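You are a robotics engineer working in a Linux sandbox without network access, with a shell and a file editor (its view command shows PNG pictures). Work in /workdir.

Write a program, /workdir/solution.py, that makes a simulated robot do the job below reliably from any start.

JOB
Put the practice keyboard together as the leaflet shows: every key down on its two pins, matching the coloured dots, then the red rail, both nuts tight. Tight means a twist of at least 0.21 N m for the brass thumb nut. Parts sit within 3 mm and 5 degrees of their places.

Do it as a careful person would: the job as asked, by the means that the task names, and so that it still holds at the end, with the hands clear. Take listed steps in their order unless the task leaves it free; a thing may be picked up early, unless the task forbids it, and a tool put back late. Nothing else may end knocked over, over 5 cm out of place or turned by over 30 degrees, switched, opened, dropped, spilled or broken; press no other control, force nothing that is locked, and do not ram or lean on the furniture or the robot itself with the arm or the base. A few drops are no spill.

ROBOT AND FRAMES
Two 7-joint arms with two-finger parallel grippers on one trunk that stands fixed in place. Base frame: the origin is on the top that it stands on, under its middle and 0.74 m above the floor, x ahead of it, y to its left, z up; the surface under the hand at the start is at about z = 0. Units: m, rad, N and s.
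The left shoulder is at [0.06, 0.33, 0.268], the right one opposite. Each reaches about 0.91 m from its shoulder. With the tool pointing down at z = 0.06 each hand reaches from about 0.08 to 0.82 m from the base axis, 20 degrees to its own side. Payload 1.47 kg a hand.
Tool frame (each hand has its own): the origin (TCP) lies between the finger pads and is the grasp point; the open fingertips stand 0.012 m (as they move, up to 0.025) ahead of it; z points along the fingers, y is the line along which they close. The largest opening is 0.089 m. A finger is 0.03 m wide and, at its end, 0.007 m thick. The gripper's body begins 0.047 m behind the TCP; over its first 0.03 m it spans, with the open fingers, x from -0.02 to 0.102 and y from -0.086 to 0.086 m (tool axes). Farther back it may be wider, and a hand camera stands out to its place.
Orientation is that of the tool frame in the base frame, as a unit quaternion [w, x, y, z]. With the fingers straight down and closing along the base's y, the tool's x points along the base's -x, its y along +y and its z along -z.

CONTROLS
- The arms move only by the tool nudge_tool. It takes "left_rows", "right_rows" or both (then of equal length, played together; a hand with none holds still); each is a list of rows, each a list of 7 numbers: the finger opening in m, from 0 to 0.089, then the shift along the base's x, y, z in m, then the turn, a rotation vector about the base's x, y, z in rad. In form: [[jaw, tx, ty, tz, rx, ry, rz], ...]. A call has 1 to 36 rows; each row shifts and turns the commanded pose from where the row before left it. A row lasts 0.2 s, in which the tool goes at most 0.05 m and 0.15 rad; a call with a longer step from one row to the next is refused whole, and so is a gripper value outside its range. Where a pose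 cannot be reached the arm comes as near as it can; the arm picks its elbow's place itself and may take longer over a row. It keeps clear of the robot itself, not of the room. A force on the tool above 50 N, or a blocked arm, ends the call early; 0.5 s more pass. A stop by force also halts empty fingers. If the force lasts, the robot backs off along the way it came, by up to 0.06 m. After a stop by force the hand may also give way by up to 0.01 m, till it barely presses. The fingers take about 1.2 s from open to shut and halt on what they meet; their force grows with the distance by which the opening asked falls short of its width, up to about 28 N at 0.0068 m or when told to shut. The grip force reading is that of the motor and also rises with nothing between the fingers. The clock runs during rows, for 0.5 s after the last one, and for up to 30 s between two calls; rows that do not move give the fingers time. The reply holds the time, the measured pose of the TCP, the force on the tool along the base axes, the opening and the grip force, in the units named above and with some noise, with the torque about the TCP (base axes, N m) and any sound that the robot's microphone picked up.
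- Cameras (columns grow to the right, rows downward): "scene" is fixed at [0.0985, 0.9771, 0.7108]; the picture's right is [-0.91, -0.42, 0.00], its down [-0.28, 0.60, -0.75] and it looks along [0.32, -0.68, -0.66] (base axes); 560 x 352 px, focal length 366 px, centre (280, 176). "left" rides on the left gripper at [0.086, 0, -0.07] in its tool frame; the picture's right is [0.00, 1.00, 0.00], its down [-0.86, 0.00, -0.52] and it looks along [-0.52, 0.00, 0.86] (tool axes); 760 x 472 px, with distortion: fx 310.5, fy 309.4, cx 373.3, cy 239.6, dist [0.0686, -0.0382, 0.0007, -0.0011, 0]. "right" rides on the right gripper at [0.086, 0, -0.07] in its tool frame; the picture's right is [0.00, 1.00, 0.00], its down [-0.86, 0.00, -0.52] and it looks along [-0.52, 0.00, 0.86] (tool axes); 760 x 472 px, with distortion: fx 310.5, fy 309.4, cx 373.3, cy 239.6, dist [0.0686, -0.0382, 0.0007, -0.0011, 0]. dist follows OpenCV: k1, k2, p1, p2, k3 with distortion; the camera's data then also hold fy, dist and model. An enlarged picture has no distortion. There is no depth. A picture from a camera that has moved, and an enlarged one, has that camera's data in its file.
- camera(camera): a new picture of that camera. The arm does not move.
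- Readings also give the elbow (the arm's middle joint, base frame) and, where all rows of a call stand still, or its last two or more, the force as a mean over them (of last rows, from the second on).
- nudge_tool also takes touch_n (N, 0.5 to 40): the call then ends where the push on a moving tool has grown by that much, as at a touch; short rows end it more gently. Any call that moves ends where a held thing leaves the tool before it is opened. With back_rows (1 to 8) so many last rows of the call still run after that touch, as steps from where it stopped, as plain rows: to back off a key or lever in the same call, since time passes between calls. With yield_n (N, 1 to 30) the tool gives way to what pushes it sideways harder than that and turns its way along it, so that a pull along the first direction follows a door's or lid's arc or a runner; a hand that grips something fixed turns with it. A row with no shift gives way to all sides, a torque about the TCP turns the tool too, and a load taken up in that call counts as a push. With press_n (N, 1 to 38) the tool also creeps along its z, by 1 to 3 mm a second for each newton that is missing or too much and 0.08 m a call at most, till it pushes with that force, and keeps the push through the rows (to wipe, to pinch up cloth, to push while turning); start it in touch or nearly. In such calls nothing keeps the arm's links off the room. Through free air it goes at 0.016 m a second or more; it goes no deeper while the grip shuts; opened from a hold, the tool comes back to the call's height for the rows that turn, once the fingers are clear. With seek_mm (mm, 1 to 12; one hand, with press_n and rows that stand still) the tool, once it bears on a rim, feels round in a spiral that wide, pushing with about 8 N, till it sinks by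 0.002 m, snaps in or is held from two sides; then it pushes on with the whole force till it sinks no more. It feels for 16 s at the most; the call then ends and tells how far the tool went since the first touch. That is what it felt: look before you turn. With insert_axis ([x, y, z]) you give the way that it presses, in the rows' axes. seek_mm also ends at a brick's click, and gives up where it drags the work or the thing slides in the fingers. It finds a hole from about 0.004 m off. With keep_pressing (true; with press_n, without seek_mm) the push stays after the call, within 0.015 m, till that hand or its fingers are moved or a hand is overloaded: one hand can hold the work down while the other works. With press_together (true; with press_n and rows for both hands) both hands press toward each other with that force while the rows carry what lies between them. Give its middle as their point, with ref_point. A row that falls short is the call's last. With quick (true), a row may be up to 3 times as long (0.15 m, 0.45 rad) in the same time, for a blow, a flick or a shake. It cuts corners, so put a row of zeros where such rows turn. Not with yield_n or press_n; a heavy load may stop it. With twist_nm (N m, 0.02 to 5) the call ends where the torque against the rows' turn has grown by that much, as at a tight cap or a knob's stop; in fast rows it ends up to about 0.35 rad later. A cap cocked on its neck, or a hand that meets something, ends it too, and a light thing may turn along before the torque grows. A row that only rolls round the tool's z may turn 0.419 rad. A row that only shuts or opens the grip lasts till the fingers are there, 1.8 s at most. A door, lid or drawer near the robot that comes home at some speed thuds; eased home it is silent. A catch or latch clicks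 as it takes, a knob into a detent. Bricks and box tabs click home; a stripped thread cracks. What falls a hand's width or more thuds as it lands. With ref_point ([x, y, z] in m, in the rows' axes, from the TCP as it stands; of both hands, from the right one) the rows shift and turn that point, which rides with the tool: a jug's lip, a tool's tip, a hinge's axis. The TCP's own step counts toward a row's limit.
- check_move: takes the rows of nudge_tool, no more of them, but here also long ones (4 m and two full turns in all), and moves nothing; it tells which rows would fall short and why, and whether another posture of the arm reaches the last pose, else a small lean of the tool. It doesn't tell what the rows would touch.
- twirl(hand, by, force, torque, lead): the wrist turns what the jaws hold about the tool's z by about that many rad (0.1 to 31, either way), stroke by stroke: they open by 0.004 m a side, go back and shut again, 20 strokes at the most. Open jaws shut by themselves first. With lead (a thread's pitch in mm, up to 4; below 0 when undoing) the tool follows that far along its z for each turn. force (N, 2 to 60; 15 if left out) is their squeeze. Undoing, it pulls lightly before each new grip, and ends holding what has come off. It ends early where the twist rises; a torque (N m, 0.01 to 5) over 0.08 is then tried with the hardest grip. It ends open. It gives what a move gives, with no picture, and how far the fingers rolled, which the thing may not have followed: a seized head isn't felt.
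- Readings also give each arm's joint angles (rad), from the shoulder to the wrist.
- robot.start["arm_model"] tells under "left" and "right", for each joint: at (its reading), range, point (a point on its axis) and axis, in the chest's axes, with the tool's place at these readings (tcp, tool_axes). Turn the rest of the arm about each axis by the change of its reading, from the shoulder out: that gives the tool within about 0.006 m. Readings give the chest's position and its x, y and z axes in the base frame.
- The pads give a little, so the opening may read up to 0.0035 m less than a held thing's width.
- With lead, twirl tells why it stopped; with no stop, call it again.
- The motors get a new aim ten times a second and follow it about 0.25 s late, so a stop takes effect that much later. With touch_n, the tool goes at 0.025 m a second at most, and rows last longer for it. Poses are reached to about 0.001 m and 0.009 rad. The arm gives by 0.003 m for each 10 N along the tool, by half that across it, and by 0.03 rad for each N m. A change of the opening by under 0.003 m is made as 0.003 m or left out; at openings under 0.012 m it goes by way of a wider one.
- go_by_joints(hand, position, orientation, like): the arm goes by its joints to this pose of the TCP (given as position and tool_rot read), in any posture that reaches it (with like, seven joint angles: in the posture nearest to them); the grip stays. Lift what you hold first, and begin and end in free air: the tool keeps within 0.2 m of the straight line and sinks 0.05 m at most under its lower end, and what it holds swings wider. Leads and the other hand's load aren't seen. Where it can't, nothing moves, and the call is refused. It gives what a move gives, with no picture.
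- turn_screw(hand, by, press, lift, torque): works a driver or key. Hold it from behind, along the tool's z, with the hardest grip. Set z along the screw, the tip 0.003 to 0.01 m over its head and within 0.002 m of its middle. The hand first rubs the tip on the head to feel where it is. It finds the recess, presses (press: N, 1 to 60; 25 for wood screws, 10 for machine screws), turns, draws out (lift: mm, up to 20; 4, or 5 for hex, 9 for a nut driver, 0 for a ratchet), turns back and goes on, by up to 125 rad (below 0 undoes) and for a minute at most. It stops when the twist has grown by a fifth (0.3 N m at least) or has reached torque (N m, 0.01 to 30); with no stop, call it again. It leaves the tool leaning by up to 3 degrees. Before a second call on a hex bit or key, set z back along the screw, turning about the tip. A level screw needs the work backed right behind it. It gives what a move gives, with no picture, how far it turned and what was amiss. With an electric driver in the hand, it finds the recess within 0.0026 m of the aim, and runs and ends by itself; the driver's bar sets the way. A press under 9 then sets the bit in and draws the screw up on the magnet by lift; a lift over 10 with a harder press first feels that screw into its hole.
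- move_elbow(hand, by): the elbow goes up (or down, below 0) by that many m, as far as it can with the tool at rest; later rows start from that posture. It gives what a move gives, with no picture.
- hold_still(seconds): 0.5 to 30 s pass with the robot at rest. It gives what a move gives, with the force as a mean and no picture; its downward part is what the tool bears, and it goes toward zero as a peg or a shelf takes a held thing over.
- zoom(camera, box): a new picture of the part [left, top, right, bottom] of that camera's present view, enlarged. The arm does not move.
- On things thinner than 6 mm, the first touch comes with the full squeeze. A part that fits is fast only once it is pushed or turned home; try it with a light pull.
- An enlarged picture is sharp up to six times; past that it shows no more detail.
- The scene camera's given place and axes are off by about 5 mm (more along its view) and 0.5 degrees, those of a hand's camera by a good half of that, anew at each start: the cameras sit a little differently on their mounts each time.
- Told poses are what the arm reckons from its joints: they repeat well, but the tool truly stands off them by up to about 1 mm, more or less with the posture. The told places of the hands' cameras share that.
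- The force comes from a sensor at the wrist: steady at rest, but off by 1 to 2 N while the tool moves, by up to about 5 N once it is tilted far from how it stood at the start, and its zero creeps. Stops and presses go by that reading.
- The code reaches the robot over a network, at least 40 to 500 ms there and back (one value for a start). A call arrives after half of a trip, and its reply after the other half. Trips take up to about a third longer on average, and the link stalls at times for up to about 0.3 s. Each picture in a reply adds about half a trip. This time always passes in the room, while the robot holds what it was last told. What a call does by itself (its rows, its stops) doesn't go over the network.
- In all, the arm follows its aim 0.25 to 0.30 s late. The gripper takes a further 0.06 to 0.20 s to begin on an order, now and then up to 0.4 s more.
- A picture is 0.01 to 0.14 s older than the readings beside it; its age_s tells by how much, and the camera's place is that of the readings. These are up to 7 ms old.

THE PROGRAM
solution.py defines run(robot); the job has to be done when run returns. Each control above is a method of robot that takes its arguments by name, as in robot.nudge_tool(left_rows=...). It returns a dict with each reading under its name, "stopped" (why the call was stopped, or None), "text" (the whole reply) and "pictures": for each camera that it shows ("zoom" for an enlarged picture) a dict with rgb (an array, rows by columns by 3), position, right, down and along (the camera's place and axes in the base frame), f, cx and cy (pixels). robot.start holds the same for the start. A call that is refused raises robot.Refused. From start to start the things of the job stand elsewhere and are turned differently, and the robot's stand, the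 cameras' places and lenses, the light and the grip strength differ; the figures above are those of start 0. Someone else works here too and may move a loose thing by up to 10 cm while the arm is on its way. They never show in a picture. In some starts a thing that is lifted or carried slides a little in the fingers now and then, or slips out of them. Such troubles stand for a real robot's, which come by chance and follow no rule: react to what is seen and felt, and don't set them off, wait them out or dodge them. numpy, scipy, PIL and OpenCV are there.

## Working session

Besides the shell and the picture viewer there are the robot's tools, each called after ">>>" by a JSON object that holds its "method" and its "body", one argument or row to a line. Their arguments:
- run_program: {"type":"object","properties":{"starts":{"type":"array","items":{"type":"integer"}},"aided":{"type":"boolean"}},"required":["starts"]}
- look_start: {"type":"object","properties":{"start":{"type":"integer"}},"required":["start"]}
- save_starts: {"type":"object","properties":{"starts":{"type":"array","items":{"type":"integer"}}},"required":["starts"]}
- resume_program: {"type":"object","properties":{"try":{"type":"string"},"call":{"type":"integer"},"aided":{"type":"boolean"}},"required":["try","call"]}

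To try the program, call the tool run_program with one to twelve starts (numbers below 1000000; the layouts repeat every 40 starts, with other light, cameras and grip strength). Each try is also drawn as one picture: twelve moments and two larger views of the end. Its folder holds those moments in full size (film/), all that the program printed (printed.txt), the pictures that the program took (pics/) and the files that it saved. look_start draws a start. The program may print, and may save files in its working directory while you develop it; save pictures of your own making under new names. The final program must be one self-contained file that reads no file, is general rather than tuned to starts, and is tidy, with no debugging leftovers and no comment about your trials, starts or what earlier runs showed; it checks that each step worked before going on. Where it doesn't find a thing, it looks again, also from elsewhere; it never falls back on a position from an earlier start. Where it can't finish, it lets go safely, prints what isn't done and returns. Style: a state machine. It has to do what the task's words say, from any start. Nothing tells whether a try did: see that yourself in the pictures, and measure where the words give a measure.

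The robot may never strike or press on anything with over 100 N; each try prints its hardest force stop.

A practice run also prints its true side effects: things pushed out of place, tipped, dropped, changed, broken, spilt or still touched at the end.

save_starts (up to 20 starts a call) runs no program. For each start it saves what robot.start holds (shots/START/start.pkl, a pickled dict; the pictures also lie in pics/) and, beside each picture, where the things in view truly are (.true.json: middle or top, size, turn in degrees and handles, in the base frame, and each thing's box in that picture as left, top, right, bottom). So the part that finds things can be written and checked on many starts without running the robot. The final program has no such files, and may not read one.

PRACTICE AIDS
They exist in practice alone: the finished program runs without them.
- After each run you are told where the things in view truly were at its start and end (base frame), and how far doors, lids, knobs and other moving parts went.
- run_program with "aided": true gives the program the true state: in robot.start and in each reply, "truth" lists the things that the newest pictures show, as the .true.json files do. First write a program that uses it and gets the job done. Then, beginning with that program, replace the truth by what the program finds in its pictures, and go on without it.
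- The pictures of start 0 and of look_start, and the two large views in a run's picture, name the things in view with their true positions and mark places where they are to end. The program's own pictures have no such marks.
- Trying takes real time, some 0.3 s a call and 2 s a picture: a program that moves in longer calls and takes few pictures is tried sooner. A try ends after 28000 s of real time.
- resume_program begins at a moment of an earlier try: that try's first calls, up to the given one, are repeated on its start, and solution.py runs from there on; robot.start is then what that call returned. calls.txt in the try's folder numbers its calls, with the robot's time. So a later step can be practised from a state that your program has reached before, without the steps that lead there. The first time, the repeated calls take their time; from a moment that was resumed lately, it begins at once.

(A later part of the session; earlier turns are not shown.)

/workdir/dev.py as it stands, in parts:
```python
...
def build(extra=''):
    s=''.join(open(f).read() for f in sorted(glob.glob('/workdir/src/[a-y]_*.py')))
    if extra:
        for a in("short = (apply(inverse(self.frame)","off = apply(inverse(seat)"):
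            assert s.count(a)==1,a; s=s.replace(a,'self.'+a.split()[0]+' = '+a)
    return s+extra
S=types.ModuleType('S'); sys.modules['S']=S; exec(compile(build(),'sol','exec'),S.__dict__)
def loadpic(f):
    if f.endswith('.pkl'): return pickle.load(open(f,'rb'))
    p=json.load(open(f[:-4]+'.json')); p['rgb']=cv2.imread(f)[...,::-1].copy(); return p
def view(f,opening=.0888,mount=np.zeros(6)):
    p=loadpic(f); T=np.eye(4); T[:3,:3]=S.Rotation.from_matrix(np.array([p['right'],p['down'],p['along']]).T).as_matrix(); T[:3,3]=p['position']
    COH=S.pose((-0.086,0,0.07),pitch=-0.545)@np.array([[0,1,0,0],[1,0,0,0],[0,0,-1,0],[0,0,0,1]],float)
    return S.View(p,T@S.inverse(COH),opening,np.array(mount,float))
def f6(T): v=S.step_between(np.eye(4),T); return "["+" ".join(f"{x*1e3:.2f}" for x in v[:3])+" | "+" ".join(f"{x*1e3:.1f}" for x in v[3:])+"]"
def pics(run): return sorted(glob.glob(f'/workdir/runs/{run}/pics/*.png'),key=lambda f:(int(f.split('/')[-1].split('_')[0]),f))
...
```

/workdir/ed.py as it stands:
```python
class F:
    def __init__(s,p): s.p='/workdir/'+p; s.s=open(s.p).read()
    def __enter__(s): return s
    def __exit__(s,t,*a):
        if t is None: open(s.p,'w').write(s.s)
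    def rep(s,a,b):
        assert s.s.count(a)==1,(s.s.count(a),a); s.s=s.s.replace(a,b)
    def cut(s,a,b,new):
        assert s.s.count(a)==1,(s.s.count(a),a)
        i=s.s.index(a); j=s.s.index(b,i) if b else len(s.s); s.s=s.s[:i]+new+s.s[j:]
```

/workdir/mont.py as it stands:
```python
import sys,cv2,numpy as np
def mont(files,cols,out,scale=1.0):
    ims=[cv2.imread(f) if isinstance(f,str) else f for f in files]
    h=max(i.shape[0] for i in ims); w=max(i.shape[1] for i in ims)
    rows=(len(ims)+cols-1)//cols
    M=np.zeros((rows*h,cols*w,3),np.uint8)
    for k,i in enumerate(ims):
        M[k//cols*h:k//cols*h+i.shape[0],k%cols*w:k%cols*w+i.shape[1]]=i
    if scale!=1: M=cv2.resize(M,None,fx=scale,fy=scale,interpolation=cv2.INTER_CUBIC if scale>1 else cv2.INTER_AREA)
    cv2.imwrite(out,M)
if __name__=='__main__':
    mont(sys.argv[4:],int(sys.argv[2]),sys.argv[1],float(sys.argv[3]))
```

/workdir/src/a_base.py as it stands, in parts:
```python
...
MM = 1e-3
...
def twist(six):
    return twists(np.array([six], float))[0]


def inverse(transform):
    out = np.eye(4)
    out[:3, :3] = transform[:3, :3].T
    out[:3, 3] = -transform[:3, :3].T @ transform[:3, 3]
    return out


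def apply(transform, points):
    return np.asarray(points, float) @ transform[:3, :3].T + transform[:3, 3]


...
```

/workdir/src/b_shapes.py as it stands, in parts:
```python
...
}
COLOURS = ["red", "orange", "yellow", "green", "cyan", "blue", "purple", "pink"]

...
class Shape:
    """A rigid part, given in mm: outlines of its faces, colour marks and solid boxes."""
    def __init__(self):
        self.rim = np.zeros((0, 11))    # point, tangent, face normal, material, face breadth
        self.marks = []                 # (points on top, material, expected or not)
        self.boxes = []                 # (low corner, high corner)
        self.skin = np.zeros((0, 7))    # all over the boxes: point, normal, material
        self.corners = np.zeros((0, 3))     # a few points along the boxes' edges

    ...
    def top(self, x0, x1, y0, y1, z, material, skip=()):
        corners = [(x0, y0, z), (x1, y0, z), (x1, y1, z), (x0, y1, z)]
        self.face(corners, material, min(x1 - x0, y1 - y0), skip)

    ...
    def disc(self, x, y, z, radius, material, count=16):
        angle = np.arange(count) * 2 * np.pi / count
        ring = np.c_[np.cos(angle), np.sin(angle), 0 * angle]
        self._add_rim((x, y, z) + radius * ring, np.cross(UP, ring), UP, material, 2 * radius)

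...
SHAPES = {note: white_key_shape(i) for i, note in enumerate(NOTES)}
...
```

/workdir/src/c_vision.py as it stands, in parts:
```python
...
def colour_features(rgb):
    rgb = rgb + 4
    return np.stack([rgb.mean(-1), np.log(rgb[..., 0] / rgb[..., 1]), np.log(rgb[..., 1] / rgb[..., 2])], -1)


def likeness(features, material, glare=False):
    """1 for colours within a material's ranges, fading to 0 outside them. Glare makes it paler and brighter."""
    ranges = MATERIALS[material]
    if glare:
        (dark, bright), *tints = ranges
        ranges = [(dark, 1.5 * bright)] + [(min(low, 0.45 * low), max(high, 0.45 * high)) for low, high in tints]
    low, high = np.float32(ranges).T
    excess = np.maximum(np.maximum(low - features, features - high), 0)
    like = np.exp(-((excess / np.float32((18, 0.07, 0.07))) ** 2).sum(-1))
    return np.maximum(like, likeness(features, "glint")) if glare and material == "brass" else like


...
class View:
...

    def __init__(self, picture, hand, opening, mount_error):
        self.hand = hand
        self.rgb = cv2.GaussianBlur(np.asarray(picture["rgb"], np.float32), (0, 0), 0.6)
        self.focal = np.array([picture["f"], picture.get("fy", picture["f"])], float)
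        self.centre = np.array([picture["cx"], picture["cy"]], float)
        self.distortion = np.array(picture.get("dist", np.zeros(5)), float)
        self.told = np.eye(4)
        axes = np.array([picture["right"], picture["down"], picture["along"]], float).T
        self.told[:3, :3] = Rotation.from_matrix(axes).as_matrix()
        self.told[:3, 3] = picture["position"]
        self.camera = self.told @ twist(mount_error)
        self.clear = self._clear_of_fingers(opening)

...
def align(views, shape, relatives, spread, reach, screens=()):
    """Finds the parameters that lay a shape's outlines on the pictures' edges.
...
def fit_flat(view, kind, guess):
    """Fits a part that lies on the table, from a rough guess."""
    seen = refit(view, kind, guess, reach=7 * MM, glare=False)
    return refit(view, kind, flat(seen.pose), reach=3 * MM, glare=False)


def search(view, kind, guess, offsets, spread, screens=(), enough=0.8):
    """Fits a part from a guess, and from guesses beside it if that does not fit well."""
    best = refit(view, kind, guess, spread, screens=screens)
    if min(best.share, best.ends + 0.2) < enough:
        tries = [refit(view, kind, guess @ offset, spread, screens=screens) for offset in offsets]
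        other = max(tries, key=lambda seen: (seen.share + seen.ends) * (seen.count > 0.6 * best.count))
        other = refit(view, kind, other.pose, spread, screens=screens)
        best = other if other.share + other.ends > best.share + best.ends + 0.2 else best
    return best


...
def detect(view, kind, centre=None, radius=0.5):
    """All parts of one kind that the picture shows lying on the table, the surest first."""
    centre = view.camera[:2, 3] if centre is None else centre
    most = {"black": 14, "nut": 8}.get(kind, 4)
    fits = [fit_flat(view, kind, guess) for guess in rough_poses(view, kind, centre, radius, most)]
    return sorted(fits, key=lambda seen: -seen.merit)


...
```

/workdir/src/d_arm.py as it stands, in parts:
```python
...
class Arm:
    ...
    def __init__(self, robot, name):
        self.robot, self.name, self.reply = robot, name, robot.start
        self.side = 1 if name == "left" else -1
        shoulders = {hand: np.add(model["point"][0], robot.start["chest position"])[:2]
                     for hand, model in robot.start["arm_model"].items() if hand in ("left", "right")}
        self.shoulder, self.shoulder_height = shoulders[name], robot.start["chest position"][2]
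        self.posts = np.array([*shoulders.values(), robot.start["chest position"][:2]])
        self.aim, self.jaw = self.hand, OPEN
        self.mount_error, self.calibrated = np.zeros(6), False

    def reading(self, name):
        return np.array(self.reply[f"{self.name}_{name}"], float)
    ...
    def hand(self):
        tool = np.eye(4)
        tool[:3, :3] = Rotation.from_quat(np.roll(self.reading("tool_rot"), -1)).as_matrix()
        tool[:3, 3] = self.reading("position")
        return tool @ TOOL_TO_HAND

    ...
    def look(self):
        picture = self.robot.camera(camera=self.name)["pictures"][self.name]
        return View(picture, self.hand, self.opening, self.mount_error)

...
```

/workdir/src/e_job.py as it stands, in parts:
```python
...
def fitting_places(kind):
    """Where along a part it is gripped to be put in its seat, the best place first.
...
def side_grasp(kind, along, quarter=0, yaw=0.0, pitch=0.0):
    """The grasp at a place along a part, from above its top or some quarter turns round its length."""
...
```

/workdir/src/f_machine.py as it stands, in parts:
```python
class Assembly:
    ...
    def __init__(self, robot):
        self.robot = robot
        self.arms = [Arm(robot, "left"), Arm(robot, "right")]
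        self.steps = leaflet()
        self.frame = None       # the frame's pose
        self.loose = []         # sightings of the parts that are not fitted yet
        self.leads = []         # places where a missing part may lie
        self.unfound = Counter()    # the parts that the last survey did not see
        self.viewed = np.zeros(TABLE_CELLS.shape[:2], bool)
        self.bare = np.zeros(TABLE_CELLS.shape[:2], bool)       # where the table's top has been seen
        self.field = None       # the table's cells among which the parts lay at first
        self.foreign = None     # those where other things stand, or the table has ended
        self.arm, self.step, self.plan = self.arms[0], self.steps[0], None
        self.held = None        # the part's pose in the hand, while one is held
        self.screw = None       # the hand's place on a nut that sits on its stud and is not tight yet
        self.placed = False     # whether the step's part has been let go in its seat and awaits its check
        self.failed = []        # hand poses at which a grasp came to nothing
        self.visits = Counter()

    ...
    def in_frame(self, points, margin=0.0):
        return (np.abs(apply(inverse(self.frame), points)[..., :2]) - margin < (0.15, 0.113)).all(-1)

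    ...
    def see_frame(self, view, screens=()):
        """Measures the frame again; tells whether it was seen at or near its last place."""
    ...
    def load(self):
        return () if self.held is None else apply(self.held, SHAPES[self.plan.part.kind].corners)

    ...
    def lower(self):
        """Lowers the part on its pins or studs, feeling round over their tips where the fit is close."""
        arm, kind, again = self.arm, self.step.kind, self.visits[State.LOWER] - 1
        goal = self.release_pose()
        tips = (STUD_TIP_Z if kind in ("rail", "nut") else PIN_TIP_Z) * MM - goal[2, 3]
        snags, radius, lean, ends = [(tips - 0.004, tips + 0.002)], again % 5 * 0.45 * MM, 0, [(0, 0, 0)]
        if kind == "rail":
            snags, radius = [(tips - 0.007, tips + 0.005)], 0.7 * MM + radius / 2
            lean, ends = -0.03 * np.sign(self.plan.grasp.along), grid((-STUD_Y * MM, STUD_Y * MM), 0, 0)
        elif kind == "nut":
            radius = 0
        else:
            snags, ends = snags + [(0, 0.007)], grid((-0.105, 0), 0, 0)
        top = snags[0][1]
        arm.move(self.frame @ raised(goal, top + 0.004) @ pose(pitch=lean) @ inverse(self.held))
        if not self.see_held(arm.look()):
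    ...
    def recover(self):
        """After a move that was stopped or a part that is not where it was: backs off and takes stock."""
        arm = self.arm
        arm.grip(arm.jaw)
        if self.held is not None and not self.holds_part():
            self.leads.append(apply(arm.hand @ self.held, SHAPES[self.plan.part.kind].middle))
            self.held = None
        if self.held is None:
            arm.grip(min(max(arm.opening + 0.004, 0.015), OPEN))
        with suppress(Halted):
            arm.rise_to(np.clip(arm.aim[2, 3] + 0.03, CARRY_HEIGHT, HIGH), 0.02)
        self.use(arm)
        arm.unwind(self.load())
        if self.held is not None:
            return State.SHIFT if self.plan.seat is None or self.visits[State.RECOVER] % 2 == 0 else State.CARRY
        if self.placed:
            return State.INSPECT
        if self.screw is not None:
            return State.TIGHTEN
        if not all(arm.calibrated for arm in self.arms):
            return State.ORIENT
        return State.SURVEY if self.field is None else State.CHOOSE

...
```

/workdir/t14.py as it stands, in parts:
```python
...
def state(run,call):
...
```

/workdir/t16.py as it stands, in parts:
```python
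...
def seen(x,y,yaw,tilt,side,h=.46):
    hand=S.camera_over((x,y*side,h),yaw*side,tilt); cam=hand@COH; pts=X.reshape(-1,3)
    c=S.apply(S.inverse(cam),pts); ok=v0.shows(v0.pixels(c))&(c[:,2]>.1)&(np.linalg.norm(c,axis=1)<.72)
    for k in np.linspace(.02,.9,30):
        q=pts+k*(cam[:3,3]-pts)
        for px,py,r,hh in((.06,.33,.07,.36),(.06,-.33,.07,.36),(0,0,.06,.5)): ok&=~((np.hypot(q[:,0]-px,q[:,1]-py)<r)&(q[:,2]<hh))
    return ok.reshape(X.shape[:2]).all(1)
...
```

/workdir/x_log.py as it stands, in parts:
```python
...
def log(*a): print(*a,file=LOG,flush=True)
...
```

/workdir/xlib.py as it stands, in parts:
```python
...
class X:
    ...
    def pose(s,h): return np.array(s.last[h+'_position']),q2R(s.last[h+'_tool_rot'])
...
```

```bash
cd /workdir; cat > /tmp/e1.py <<'E'
import sys; sys.path.insert(0,'/workdir')
from ed import F
with F('src/c_vision.py') as f:
    f.rep('''def likeness(features, material, glare=False):''','''def white_balance(picture):
    """The gains of the three colours that take a camera's cast off the grey table, which fills most of a picture."""
    features = colour_features(cv2.blur(np.asarray(picture["rgb"], np.float32), (5, 5))).reshape(-1, 3)
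    tints, cast = features[(features[:, 0] > 70) & (features[:, 0] < 215), 1:] - TABLE_TINT, np.zeros(2)
    for radius in (0.35, 0.2, 0.1):
        cast = np.median(np.vstack([cast, tints[np.abs(tints - cast).max(1) < radius]]), 0)
    logs = np.float32([-cast[0], 0, cast[1]])
    return np.exp(logs - logs.mean())


def likeness(features, material, glare=False):''')
    f.rep('''    def __init__(self, picture, hand, opening, mount_error):
        self.hand = hand
        self.rgb = cv2.GaussianBlur(np.asarray(picture["rgb"], np.float32), (0, 0), 0.6)
''','''    def __init__(self, picture, hand, opening, mount_error, gains):
        self.hand = hand
        balanced = np.minimum(np.asarray(picture["rgb"], np.float32) * gains, 255 * gains.min())
        self.rgb = cv2.GaussianBlur(balanced, (0, 0), 0.6)
''')
    f.rep('''        best = other if other.share + other.ends > best.share + best.ends + 0.2 else best
''','''        if other.share + other.ends > best.share + best.ends + 0.2 and other.share > min(enough, best.share + 0.2):
            return other
''')
with F('src/b_shapes.py') as f:
    f.rep('''COLOURS = ["red",''','''TABLE_TINT = (-0.03, 0.0)
COLOURS = ["red",''')
with F('src/d_arm.py') as f:
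    f.rep('''        self.mount_error, self.calibrated = np.zeros(6), False
''','''        self.mount_error, self.calibrated = np.zeros(6), False
        self.gains = white_balance(robot.camera(camera=name)["pictures"][name])
''')
    f.rep('''self.opening, self.mount_error)''','''self.opening, self.mount_error, self.gains)''')
with F('dev.py') as f:
    f.rep('''def view(f,opening=.0888,mount=np.zeros(6)):
    p=loadpic(f);''','''def view(f,opening=.0888,mount=np.zeros(6),wb=True):
    g=S.white_balance(loadpic(f.rsplit('/',1)[0]+'/000_'+f.split('_')[-1])) if wb else np.ones(3,np.float32)
    p=loadpic(f);''')
    f.rep("np.array(mount,float))","np.array(mount,float),g)")
E
python3 /tmp/e1.py; python3 - <<'E'
import pickle,json
s=pickle.load(open('/workdir/shots/5000/start.pkl','rb')); print(s.keys(), s['pictures'].keys())
print(json.load(open('/workdir/shots/5000/pics/000_left.true.json')).__repr__()[:600])
E
```

```text
dict_keys(['stopped', 'text', 't', 'left_position', 'left_tool_rot', 'left_force', 'left_ft_torque', 'left_gripper_width', 'left_gripper_force', 'left_joint angles', 'left_elbow', 'right_position', 'right_tool_rot', 'right_force', 'right_ft_torque', 'right_gripper_width', 'right_gripper_force', 'right_joint angles', 'right_elbow', 'chest position', 'chest axes', 'pictures', 'arm_model']) dict_keys(['scene', 'right', 'left'])
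{'time_s': 0.0, 'things': [{'name': 'key frame', 'centre': [0.411, 0.094, 0.042], 'size': [0.226, 0.3, 0.083], 'yaw': -94.0, 'tilt': 0, 'foot_top_z': [0.0, 0.083], 'box': [78, -20, 345, 272]}, {'name': 'white c key', 'centre': [0.483, -0.362, 0.011], 'size': [0.022, 0.27, 0.022], 'yaw': 99.0, 'tilt': 0, 'foot_top_z': [0.0, 0.022], 'box': [-87, 93, 14, 283]}, {'name': 'white d key', 'centre': [0.375, 0.323, 0.011], 'size': [0.022, 0.27, 0.022], 'yaw': -89.0, 'tilt': 0, 'foot_top_z': [0.0, 0.022], 'box': [422, -34, 467, 222]}, {'name': 'white e key', 'centre': [0.382, -0.067, 0.011], 'size': [0.
```

```bash
cd /workdir; grep -n -A8 'class Fake' t12.py; cat mkresume.py; cat > t54.py <<'E'
from dev import *
import collections
np.set_printoptions(suppress=True,precision=2,linewidth=200)
R=collections.defaultdict(list)
K={'white c key':'C','white d key':'D','white e key':'E','white f key':'F','white g key':'G','white a key':'A','white b key':'B','white top c key':'top C','black key':'black','key stop rail':'rail','brass thumb nut':'nut','key frame':'dots'}
for d in sorted(glob.glob('shots/5*'))[:70]:
    for c in('left','right'):
        f=f'{d}/pics/000_{c}.png'; vs=[view(f,wb=w) for w in(False,True)]
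        for t in json.load(open(f[:-4]+'.true.json'))['things']:
            k=K.get(t['name']); b=t['box']
            if not k or b[0]<0 or b[1]<-10 or b[2]>760 or b[3]>330: continue
            mid=S.SHAPES['frame' if k=='dots' else k].middle*(1,1,0)
            g=S.pose((*t['centre'][:2],0),np.radians(t['yaw']+90))@S.pose(-mid)
            s=[S.fit_flat(v,k,g) for v in vs]
            if max(x.share for x in s)>.75: R['white' if k in S.NOTES else k].append([s[0].colour,s[1].colour,s[0].share,s[1].share])
for k,v in R.items():
    v=np.array(v); print(k,len(v)); print(np.percentile(v,[0,2,5,20,50],axis=0).T)
E
time python3 t54.py
```

```text
4:class Fake:
5-    def __init__(s,st): s.start=st; s.Refused=RuntimeError
6-def overlay(v,seen,scale=2,half=110):
7-    im=cv2.resize(np.clip(v.rgb,0,255).astype(np.uint8)[...,::-1],None,fx=scale,fy=scale,interpolation=cv2.INTER_CUBIC)
8-    sh=S.SHAPES[seen.kind]
9-    for lo,hi in sh.boxes:
10-        c=np.array(S.grid(*zip(lo,hi))); px=(v.pixels(S.apply(S.inverse(v.camera)@seen.pose,c))+.5)*scale-.5
11-        for i in range(8):
12-            for b in(1,2,4):
"""python3 mkresume.py RUN CALL [extra.py] : solution.py that goes on from a saved state"""
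import sys,pickle,zlib,base64,os,subprocess,numpy as np
run,call=sys.argv[1:3]; st=int(run.split('start')[1])%40
f=f'runs/{run}/state{call}.z'
if os.path.exists(f): H=pickle.loads(zlib.decompress(open(f,'rb').read()))
else:
    H=pickle.load(open(f'runs/{run}/hunt{call}.pkl','rb')); F=H['foreign']; field=np.zeros_like(F); field[:104,50:290]=True
    H=dict(loose=[(k,p,.9,.9,100,.9,a) for k,p,a in H['loose']],frame=H['frame'],leads=[H['lead']],fit=H['fit'],foreign=F,viewed=np.ones_like(F),bare=~F,field=field,unfound={},arm='right',mount=H['mount'])
s0=pickle.load(open(f'shots/{st}/start.pkl','rb')); H['model']={k:s0[k] for k in('arm_model','chest position')}
blob=base64.b64encode(zlib.compress(pickle.dumps(H))).decode()
open('x_tmp.py','w').write(open('x_log.py').read()+(open(sys.argv[3]).read() if len(sys.argv)>3 else '')+f'''
import pickle,zlib,base64
def run(robot):
    H=pickle.loads(zlib.decompress(base64.b64decode("{blob}")))
    r=Counting(robot); r.start=dict(robot.hold_still(seconds=.5),**H['model']); CUR.append(r); A=Assembly(r); CUR.append(A); t=time.time()
    A.frame,A.leads,A.foreign,A.viewed,A.bare,A.field,A.unfound=H['frame'],H['leads'],H['foreign'],H['viewed'],H['bare'],H['field'],Counter(H['unfound'])
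    A.foreign=A.foreign&~within(TABLE_CELLS[..., :2], (0, -0.35), (0.25, 0.35))
    A.loose=[Sighting(*x) for x in H['loose']]
    for s,f in zip(A.steps,H['fit']): s.fitted=f
    for a in A.arms:
        a.mount_error,a.calibrated=H['mount'][a.name],True
        if a.name==H['arm']: A.arm=a
    first=[1]; o=A.orient
    A.orient=lambda: State.CHOOSE if first and first.pop() else o()
    A.run()
    print('fitted',sum(s.fitted for s in A.steps),{{k[:4]:v for k,v in Counter(SEQ).items()}},f'real {{time.time()-t:.0f}} cpu {{time.process_time():.0f}}')
''')
subprocess.run(['python3','dev.py','x_tmp.py'])Traceback (most recent call last):
  File "/workdir/t54.py", line 10, in <module>
    k=K.get(t['name']); b=t['box']
                          ~^^^^^^^
KeyError: 'box'

real	0m1.117s
user	0m1.169s
sys	0m0.125s
```

```bash
cd /workdir; sed -i "s/b=t\['box'\]/b=t.get('box',[-1]*4)/" t54.py; sed -i "s/    def __init__(s,st): s.start=st; s.Refused=RuntimeError/    def __init__(s,st): s.start=st; s.Refused=RuntimeError; s.camera=lambda camera: st/" t12.py; time python3 t54.py
```

```text
dots 43
[[0.33 0.44 0.49 0.94 0.94]
 [0.33 0.44 0.49 0.94 0.94]
 [0.78 0.79 0.84 0.94 0.97]
 [0.78 0.79 0.85 0.94 0.97]]
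black 217
[[0.39 0.7  0.82 0.96 0.98]
 [0.54 0.82 0.95 0.97 0.98]
 [0.76 0.8  0.82 0.88 0.95]
 [0.76 0.8  0.82 0.89 0.95]]
white 199
[[0.49 0.69 0.81 0.96 0.97]
 [0.49 0.69 0.81 0.97 0.97]
 [0.82 0.87 0.9  0.93 0.98]
 [0.82 0.87 0.9  0.93 0.98]]
nut 12
[[0.45 0.48 0.54 0.94 0.97]
 [0.44 0.48 0.55 0.94 0.97]
 [0.92 0.92 0.93 0.94 0.97]
 [0.93 0.93 0.94 0.95 0.98]]
real	1m4.227s
user	1m3.213s
sys	0m0.960s
```

```bash
cd /workdir; cat > /tmp/e2.py <<'E'
import sys; sys.path.insert(0,'/workdir')
from ed import F
with F('src/f_machine.py') as f:
    f.rep('''            self.leads.append(apply(arm.hand @ self.held, SHAPES[self.plan.part.kind].middle))
            self.held = None
''','''            self.leads.append(apply(arm.hand @ self.held, SHAPES[self.plan.part.kind].middle))
            self.held = None
            self.placed = self.plan.seat is not None and self.screw is None and self.in_frame(self.leads[-1])
''')
    f.rep('''self.placed = False     # whether the step's part has been let go in its seat and awaits its check''','''self.placed = False     # whether the step's part has left the hand at its seat and awaits its check''')
    f.rep('''snags, radius = [(tips - 0.007, tips + 0.005)], 0.7 * MM + radius / 2''','''snags, radius = [(tips - 0.013, tips + 0.005)], 0.8 * MM + radius / 2''')
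E
python3 /tmp/e2.py; python3 - <<'E'
from t14 import *
P=pics('047_start138'); A,H=state('047_start138',126)
for i in (47,48):
    v=view(P[i],mount=H['mount']['left'])
    for k in('D','B','black','G'):
        print(i,k,[(f6(s.pose),round(s.share,2),round(float(s.colour),2)) for s in S.detect(v,k)[:2]])
for i in (9,10,11): print([(round(s.share,2),round(float(s.colour),2)) for s in S.detect(view(P[i]),'dots')[:2]])
E
python3 mkresume.py 047_start135 456 x_stop1.py; cat x_stop1.py
```

```text
47 D [('[383.35 140.07 -0.13 | 0.0 -0.3 -12.0]', np.float64(1.0), 0.97), ('[373.01 90.31 -0.02 | -0.0 -0.1 -404.0]', np.float64(0.22), 0.36)]
47 B [('[303.51 380.86 -0.17 | 0.1 -0.9 2690.7]', np.float64(0.98), 0.81)]
47 black [('[381.24 86.74 -0.11 | -0.7 -0.0 -38.4]', np.float64(0.91), 0.98), ('[416.22 176.07 -0.16 | 0.8 -0.5 3127.1]', np.float64(0.89), 0.98)]
47 G [('[398.96 46.56 -0.17 | -0.4 -0.5 -0.7]', np.float64(0.98), 0.96)]
48 D [('[383.67 139.92 -0.02 | 0.0 -0.1 -11.9]', np.float64(1.0), 0.97)]
48 B []
48 black [('[381.85 86.47 -0.00 | 0.0 0.0 -36.1]', np.float64(0.99), 0.98), ('[412.91 266.71 0.00 | 0.3 -0.2 73.3]', np.float64(0.97), 0.97)]
48 G [('[399.37 46.60 -0.02 | -0.0 -0.1 0.1]', np.float64(1.0), 0.96)]
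[(np.float64(0.52), 0.88)]
[(np.float64(0.54), 0.94)]
[(np.float64(0.55), 0.66)]

_choose=Assembly.choose; N0=[]
def choose(self):
    n=sum(s.fitted for s in self.steps); N0.append(n)
    return State.FINISH if n>N0[0] else _choose(self)
Assembly.choose=choose
```

```bash
cd /workdir; cat > /tmp/e3.py <<'E'
import sys; sys.path.insert(0,'/workdir')
from ed import F
with F('src/f_machine.py') as f:
    f.rep('''self.plan.seat is not None and self.screw is None and self.in_frame(self.leads[-1])''','''self.plan.seat is not None and self.step.kind != "nut" and self.in_frame(self.leads[-1])''')
E
python3 /tmp/e3.py; python3 mkresume.py 047_start135 456 x_stop1.py; grep -n '^456\b\|^ *456' runs/047_start135/calls.txt | cut -c1-100
```

```text
456:456 864.2 s nudge_tool
```

>>> {"method": "resume_program", "body": {
  "try": "047_start135",
  "call": 456,
  "aided": true
}}

```text
start 135: the program ran to its end; ended at 941 s after 36 calls; force stops 0; side effects: none; picture: runs/053_start135/film.png
truly, at the start (base frame, m): key frame middle [0.448, 0.134, 0.042], turned -91.0 degrees; white c key middle [0.361, -0.145, 0.011], turned -90.0 degrees; white d key middle [0.313, 0.382, 0.011], turned -91.0 degrees; white e key middle [0.387, -0.014, 0.011], turned -88.0 degrees; white f key middle [0.471, -0.258, 0.011], turned -90.0 degrees; white g key middle [0.393, 0.297, 0.011], turned -91.0 degrees; white a key middle [0.357, -0.093, 0.011], turned -91.0 degrees; white b key middle [0.371, 0.554, 0.011], turned -88.0 degrees; white top c key middle [0.381, 0.497, 0.011], turned -84.0 degrees; black key middle [0.422, 0.342, 0.017], turned -90.0 degrees; black key middle [0.4, 0.437, 0.017], turned -84.0 degrees; black key middle [0.366, 0.638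, 0.017], turned -100.0 degrees; black key middle [0.415, -0.057, 0.017], turned -90.0 degrees; black key middle [0.483, -0.19, 0.017], turned -86.0 degrees; key stop rail middle [0.255, 0.145, 0.007], turned -88.0 degrees; brass thumb nut middle [0.165, 0.104, 0.008], turned 39.0 degrees
truly, at the end (base frame, m): key frame middle [0.448, 0.134, 0.042], turned -91.0 degrees; white c key middle [0.456, 0.216, 0.042], turned -91.0 degrees; white d key middle [0.455, 0.192, 0.042], turned -92.0 degrees; white e key middle [0.454, 0.169, 0.042], turned -91.0 degrees; white f key middle [0.453, 0.146, 0.042], turned -91.0 degrees; white g key middle [0.454, 0.122, 0.042], turned -91.0 degrees; white a key middle [0.453, 0.098, 0.042], turned -91.0 degrees; white b key middle [0.452, 0.075, 0.042], turned -91.0 degrees; white top c key middle [0.451, 0.051, 0.042], turned -91.0 degrees; black key middle [0.48, 0.206, 0.048], turned -91.0 degrees; black key middle [0.48, 0.178, 0.048], turned -91.0 degrees; black key middle [0.479, 0.11, 0.048], turned -91.0 degrees; black key middle [0.479, 0.136, 0.048], turned -91.0 degrees; black key middle [0.478, 0.083, 0.048], turned -91.0 degrees; key stop rail middle [0.528, 0.133, 0.064], turned -91.0 degrees; brass thumb nut middle [0.165, 0.104, 0.008], turned 39.0 degrees
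Not done: thumb nut 1
Not done: thumb nut 2
fitted 14 {'choo': 1, 'loca': 1, 'gras': 1, 'carr': 2, 'lowe': 2, 'reco': 1, 'rele': 1, 'insp': 1, 'fini': 1} real 91 cpu 8
```

```bash
cd /workdir; d=$(ls -d runs/048*); grep -v '~ check' $d/log.txt | grep -v dots | cut -c1-170 | head -60
```

```text
ls: cannot access 'runs/048*': No such file or directory
grep: /log.txt: No such file or directory
```

```bash
cd /workdir; ls -d runs/05*; grep -v '~ check' runs/053_start135/log.txt | grep -v dots | cut -c1-170 | head -60
```

```text
runs/053_start135
choose call 2 t 0 white key C right elbow z 0.531 [-0.  -0.6 -0.7  2.  -0.4  1.6 -2.4]
    plan rail left cost 0.55 open 0.0290 w 0.0220 along -0.015 roll 0 q 0 left 0  [256. 128.  30.] [92.  0. -0.] 
locate call 2 t 0 red rail left elbow z 0.4859 [ 0.4 -0.9 -0.8  2.  -0.6  1.8 -2.2]
    p5 detect rail [255.6 144.4 0.2 | 0 -0 1600] 0.99 130 0.96 ; [255.6 144.4 0.2 | 0 0 -1541] 0.99 130 0.96
    plan rail left cost 0.55 open 0.0290 w 0.0220 along -0.015 roll 0 q 0 left 0  [256. 129.  30.] [92. -0. -0.] 
grasp call 4 t 873.7 red rail left elbow z 0.495 [ 0.8 -0.9 -0.2  3.   0.1  0.8 -1. ]
    p6 fit rail [-0.2 0.5 0.2 | -0 -1 -3] sh 0.98 e 1.00 n 130 col 0.95
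    F [0.4 0.1 0.2] [-0.02  0.03  0.01] w 0.022 held [0.0 0.0 0.0 | 0 0 0]  CARRY
carry call 9 t 887.7 red rail left elbow z 0.5659 [ 0.8 -0.2  0.   2.9  0.   0.4 -0.8]
    p7 search rail [-0.8 0.4 -0.1 | -0 -6 0] sh 0.99 e 1.00 n 81 col 0.52
    p7 fit frame [-0.0 0.0 -0.1 | 0 -0 0] sh 0.93 e 0.92 n 101 col 0.94
    F [ 0.2  0.3 -0.8] [-0.05  0.   -0.02] w 0.022 held [-0.8 0.4 -0.1 | -0 -6 0]  LOWER
lower call 12 t 891.7 red rail left elbow z 0.558 [ 0.8 -0.3 -0.6  2.6  0.3  0.8 -1.5]
    p8 search rail [-0.3 -0.4 -0.1 | -0 2 0] sh 0.95 e 1.00 n 80 col 0.53
      ! 15 nudge_tool stopped in row 36 (left hand): the force on the tool changed by as much as was asked [] [0.53 0.12 0.11]
    p9 search rail [0.5 0.4 -0.1 | -0 -26 0] sh 0.80 e 1.00 n 80 col 0.50
      ~ miss left [-1.4 -0.8 -3.5 | -1 -1 -0] [ 0.2  0.2 -0.4]
recover call 17 t 905.2 red rail left elbow z 0.5399 [ 0.9  0.3 -0.5  2.   0.2  0.9 -1.3]
carry call 19 t 907.5 red rail left elbow z 0.5448 [ 0.9  0.2 -0.5  2.   0.2  1.  -1.3]
    p10 search rail [0.2 -0.2 -0.0 | -0 -7 0] sh 0.97 e 1.00 n 80 col 0.52
    p10 fit frame [-0.0 0.0 -0.0 | 0 -0 0] sh 0.92 e 0.92 n 104 col 0.94
    F [ 0.   0.1 -0.1] [ 0.   -0.03  0.01] w 0.022 held [-0.4 0.1 -0.3 | -0 -37 0]  LOWER
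lower call 21 t 909.1 red rail left elbow z 0.556 [ 0.8 -0.4 -0.6  2.6  0.2  0.8 -1.6]
    p11 search rail [-0.4 0.1 -0.0 | -0 2 0] sh 0.96 e 1.00 n 80 col 0.49
    p12 search rail [0.0 0.3 -0.1 | -0 -31 -0] sh 0.93 e 0.50 n 76 col 0.50
    F [-1.2 -2.9  1.1] [-0.23  0.02 -0.12] w 0.022 held [-0.9 0.5 -0.4 | 0 -66 0] short 2.9 RELEASE
release call 26 t 926.6 red rail left elbow z 0.5258 [ 0.9  0.4 -0.5  2.1  0.3  0.8 -1.4]
inspect call 28 t 929.8 red rail left elbow z 0.536 [ 0.9  0.3 -0.6  2.   0.2  0.9 -1.4]
    p13 fit frame [-0.0 -0.1 -0.1 | 0 -0 -1] sh 0.86 e 0.92 n 108 col 0.94
    p13 fit rail [0.1 -0.0 -0.1 | 1 -6 -1] sh 0.87 e 0.56 n 124 col 0.49
    off [0.09 0.11] -0.8 0.5 CHOOSE
finish call 31 t 933.3 red rail left elbow z 0.556 [ 0.8 -0.4 -0.6  2.6  0.2  0.8 -1.5]
      ~ joints [ 0.4 -0.9 -0.8  2.  -0.6  1.8 -2.2]
```

```bash
cd /workdir; cat > t55.py <<'E'
from t14 import *
import copy,sys
np.set_printoptions(suppress=True,precision=2,linewidth=200)
def cheeks(shape,y=112.3,x0=-30,x1=140):
    shape.top(x0,x1,y-17,y,57,'brown',skip=(0,1,3)); shape.top(x0,x1,-y,17-y,57,'brown',skip=(1,2,3)); return shape
for sg in(1,-1):
    s=S.Shape(); s.disc(82,sg*S.STUD_Y,57,3,'any',32); s.boxes=[1e-3*np.array([(82-2.4,sg*S.STUD_Y-2.4,57),(82+2.4,sg*S.STUD_Y+2.4,83)])]; S.SHAPES['stud%d'%sg]=s
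    s=S.Shape(); s.top(-30,140,95,112.3,57,'brown',skip=(0,1,3)) if sg>0 else s.top(-30,140,-112.3,-95,57,'brown',skip=(1,2,3)); S.SHAPES['cheek%d'%sg]=s
def local(v,k,F,at,spread,reach=2.5e-3):
    T=S.pose(np.array(at)*1e-3); st=S.inverse(v.camera)@F
    val,met,_=S.align([v],S.SHAPES[k],lambda six:[st@T@S.twist(six)@S.inverse(T)],spread,reach); return val*1e3,met.mean(),len(met)
def cases(what):
    for d in sorted(glob.glob('runs/047*')):
        run=d[5:]; P=pics(run); L=open(d+'/log.txt').read().split('\n'); call=None; cur=''; seen=set()
        for l in L:
            m=re.match(r'(\w+) call (\d+) t \S+ (.*?) (left|right)',l)
            if m:
                cur=m.groups()
                if cur[0]=='choose': call=int(cur[1])
            m=re.match(r'    p(\d+) fit frame',l)
            if m and cur[0]=='carry' and any(w in cur[2] for w in what) and cur[2] not in seen:
                seen.add(cur[2]); A,H=state(run,call); v=view(P[int(m.group(1))],.022,H['mount'][cur[3]]); k=A.step.kind
                held=S.inverse(S.side_grasp(k,S.fitting_places(k)[0]).hand)
                yield run,cur,A,v,[(S.SHAPES[k],v.hand@held)]
if __name__=='__main__':
  for run,cur,A,v,scr in cases(sys.argv[1:]):
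    A.see_frame(v,scr); out=[]
    for sg in(1,-1):
        val,sh,n=local(v,'stud%d'%sg,A.frame,(0,0,0),(.002,.002,1e-6,1e-6,1e-6,1e-6)); out.append(f'stud {val[0]:5.2f} {val[1]:5.2f} ({sh:.1f} {n})')
    for sg in(1,-1):
        val,sh,n=local(v,'cheek%d'%sg,A.frame,(82,sg*112,57),(1e-6,.005,1e-6,1e-6,1e-6,.02)); out.append(f'cheek {val[1]:5.2f} {val[5]:5.1f} ({sh:.1f} {n})')
    print(run[-3:],cur[2][-6:],cur[3][0],' '.join(out))
E
python3 t55.py 'key C' rail 'black key 3'
```

```text
126  key C r stud  0.00  0.00 (0.0 1) stud -0.54 -0.36 (0.6 18) cheek -0.67  -3.0 (1.0 16) cheek  1.06  -0.3 (1.0 29)
126  key 3 l stud  0.00  0.00 (0.0 1) stud  0.00  0.00 (0.0 1) cheek -1.75  -5.1 (1.0 21) cheek  1.00  -0.3 (1.0 21)
126 d rail l stud  0.27 -0.74 (0.8 17) stud -1.32 -1.04 (0.6 18) cheek -0.31  14.9 (0.7 14) cheek -0.16  -7.1 (0.8 34)
127  key C r stud  0.00  0.00 (0.0 1) stud -0.32  0.15 (0.6 18) cheek -0.63  -2.5 (1.0 15) cheek  1.37  -3.1 (1.0 26)
127  key 3 l stud  0.00  0.00 (0.0 1) stud  0.00  0.00 (0.0 1) cheek -1.20   0.5 (1.0 21) cheek  1.21  -0.5 (1.0 21)
127 d rail r stud  0.29  0.08 (0.8 18) stud -1.63 -2.13 (1.0 9) cheek -1.06   0.9 (0.8 34) cheek  0.19  -3.2 (0.8 12)
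128  key C r stud  0.00  0.00 (0.0 1) stud -0.48 -0.44 (1.0 18) cheek -0.39  -0.8 (1.0 14) cheek  1.16   0.5 (0.9 30)
128  key 3 r stud  0.00  0.00 (0.0 1) stud  0.00  0.00 (0.0 1) cheek -1.07   0.8 (1.0 21) cheek  1.01  -1.6 (1.0 22)
128 d rail r stud  0.00  0.00 (0.0 1) stud -0.58 -0.76 (1.0 20) cheek  0.00   0.0 (0.0 1) cheek  0.05  -2.7 (0.9 34)
130  key C r stud  0.00  0.00 (0.0 1) stud -0.41 -0.23 (0.7 18) cheek -0.82  -4.0 (1.0 17) cheek  1.39   1.8 (1.0 31)
130  key 3 l stud  0.00  0.00 (0.0 1) stud  0.00  0.00 (0.0 1) cheek -1.64  -2.1 (1.0 21) cheek  0.34  -3.3 (1.0 21)
130 d rail r stud -0.21  0.21 (0.7 18) stud  0.03 -0.68 (0.6 17) cheek -1.15  -1.2 (0.8 34) cheek  0.52  -1.8 (0.8 17)
132  key C r stud  0.00  0.00 (0.0 1) stud -0.59  0.08 (0.6 18) cheek -0.59  -2.1 (1.0 14) cheek  1.62   2.0 (0.9 29)
133  key C r stud  0.00  0.00 (0.0 1) stud -0.29 -0.58 (0.9 18) cheek -0.36  -0.8 (1.0 14) cheek  1.20   1.3 (1.0 29)
133  key 3 r stud  0.00  0.00 (0.0 1) stud  0.00  0.00 (0.0 1) cheek -0.99   0.3 (1.0 20) cheek  0.61  -2.8 (1.0 21)
133 d rail r stud -0.20  0.25 (0.8 18) stud  0.23 -0.54 (1.0 15) cheek -1.11  -1.0 (0.8 34) cheek  0.71  -2.1 (0.8 13)
134  key C r stud  0.00  0.00 (0.0 1) stud -0.32 -0.67 (0.8 18) cheek -0.58  -3.0 (1.0 15) cheek  1.05   0.6 (1.0 28)
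134  key 3 r stud  0.00  0.00 (0.0 1) stud  0.00  0.00 (0.0 1) cheek -1.09  -0.9 (1.0 20) cheek  0.46  -3.3 (1.0 21)
134 d rail r stud  0.74  0.29 (0.8 19) stud  0.00  0.00 (0.0 1) cheek -0.58   3.5 (0.9 34) cheek -0.06  -3.8 (0.9 9)
135  key C l stud  0.00  0.00 (0.0 1) stud -0.37 -0.06 (0.7 18) cheek -0.61  -0.3 (1.0 14) cheek  1.63   3.7 (0.9 29)
135  key 3 l stud  0.00  0.00 (0.0 1) stud  0.00  0.00 (0.0 1) cheek -1.52  -0.8 (1.0 20) cheek  0.85  -2.0 (1.0 21)
135 d rail l stud -0.14  0.03 (0.8 17) stud -0.76 -0.56 (0.7 18) cheek -1.55  -0.9 (0.6 14) cheek  0.39  -2.6 (0.9 34)
136  key C r stud  0.00  0.00 (0.0 1) stud -0.43  0.58 (0.6 18) cheek -0.55   0.7 (1.0 15) cheek  1.85   0.1 (1.0 29)
136  key 3 l stud  0.00  0.00 (0.0 1) stud  0.00  0.00 (0.0 1) cheek -1.67  -0.9 (1.0 21) cheek  1.60   1.5 (1.0 22)
136 d rail l stud -0.45 -0.89 (0.8 17) stud -1.20  0.02 (0.6 18) cheek -2.35   9.7 (0.6 15) cheek  0.69  -1.9 (0.9 34)
138  key C r stud  0.00  0.00 (0.0 1) stud -0.26 -0.13 (0.7 18) cheek -0.32   1.1 (1.0 15) cheek  1.43  -2.6 (1.0 29)
140  key C r stud  0.00  0.00 (0.0 1) stud -0.45  0.33 (0.7 18) cheek -0.34   1.0 (1.0 14) cheek  1.70   0.8 (0.9 30)
140  key 3 l stud  0.00  0.00 (0.0 1) stud  0.00  0.00 (0.0 1) cheek -0.95  -0.0 (1.0 20) cheek  1.80   1.7 (1.0 21)
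140 d rail l stud -0.75 -0.01 (0.5 12) stud -0.37  0.11 (1.0 18) cheek -1.58  -4.8 (0.7 13) cheek  0.95   1.3 (0.9 34)
141  key C l stud  0.00  0.00 (0.0 1) stud -0.40 -0.44 (0.8 18) cheek -0.51  -1.5 (1.0 15) cheek  1.07  -1.3 (0.9 29)
141  key 3 l stud  0.00  0.00 (0.0 1) stud  0.00  0.00 (0.0 1) cheek -1.23  -0.4 (1.0 21) cheek  0.55  -3.6 (1.0 21)
141 d rail l stud -0.61 -0.24 (0.9 17) stud -1.36 -0.45 (0.8 18) cheek -1.88   3.9 (0.7 15) cheek  0.85  -1.0 (0.9 34)
```

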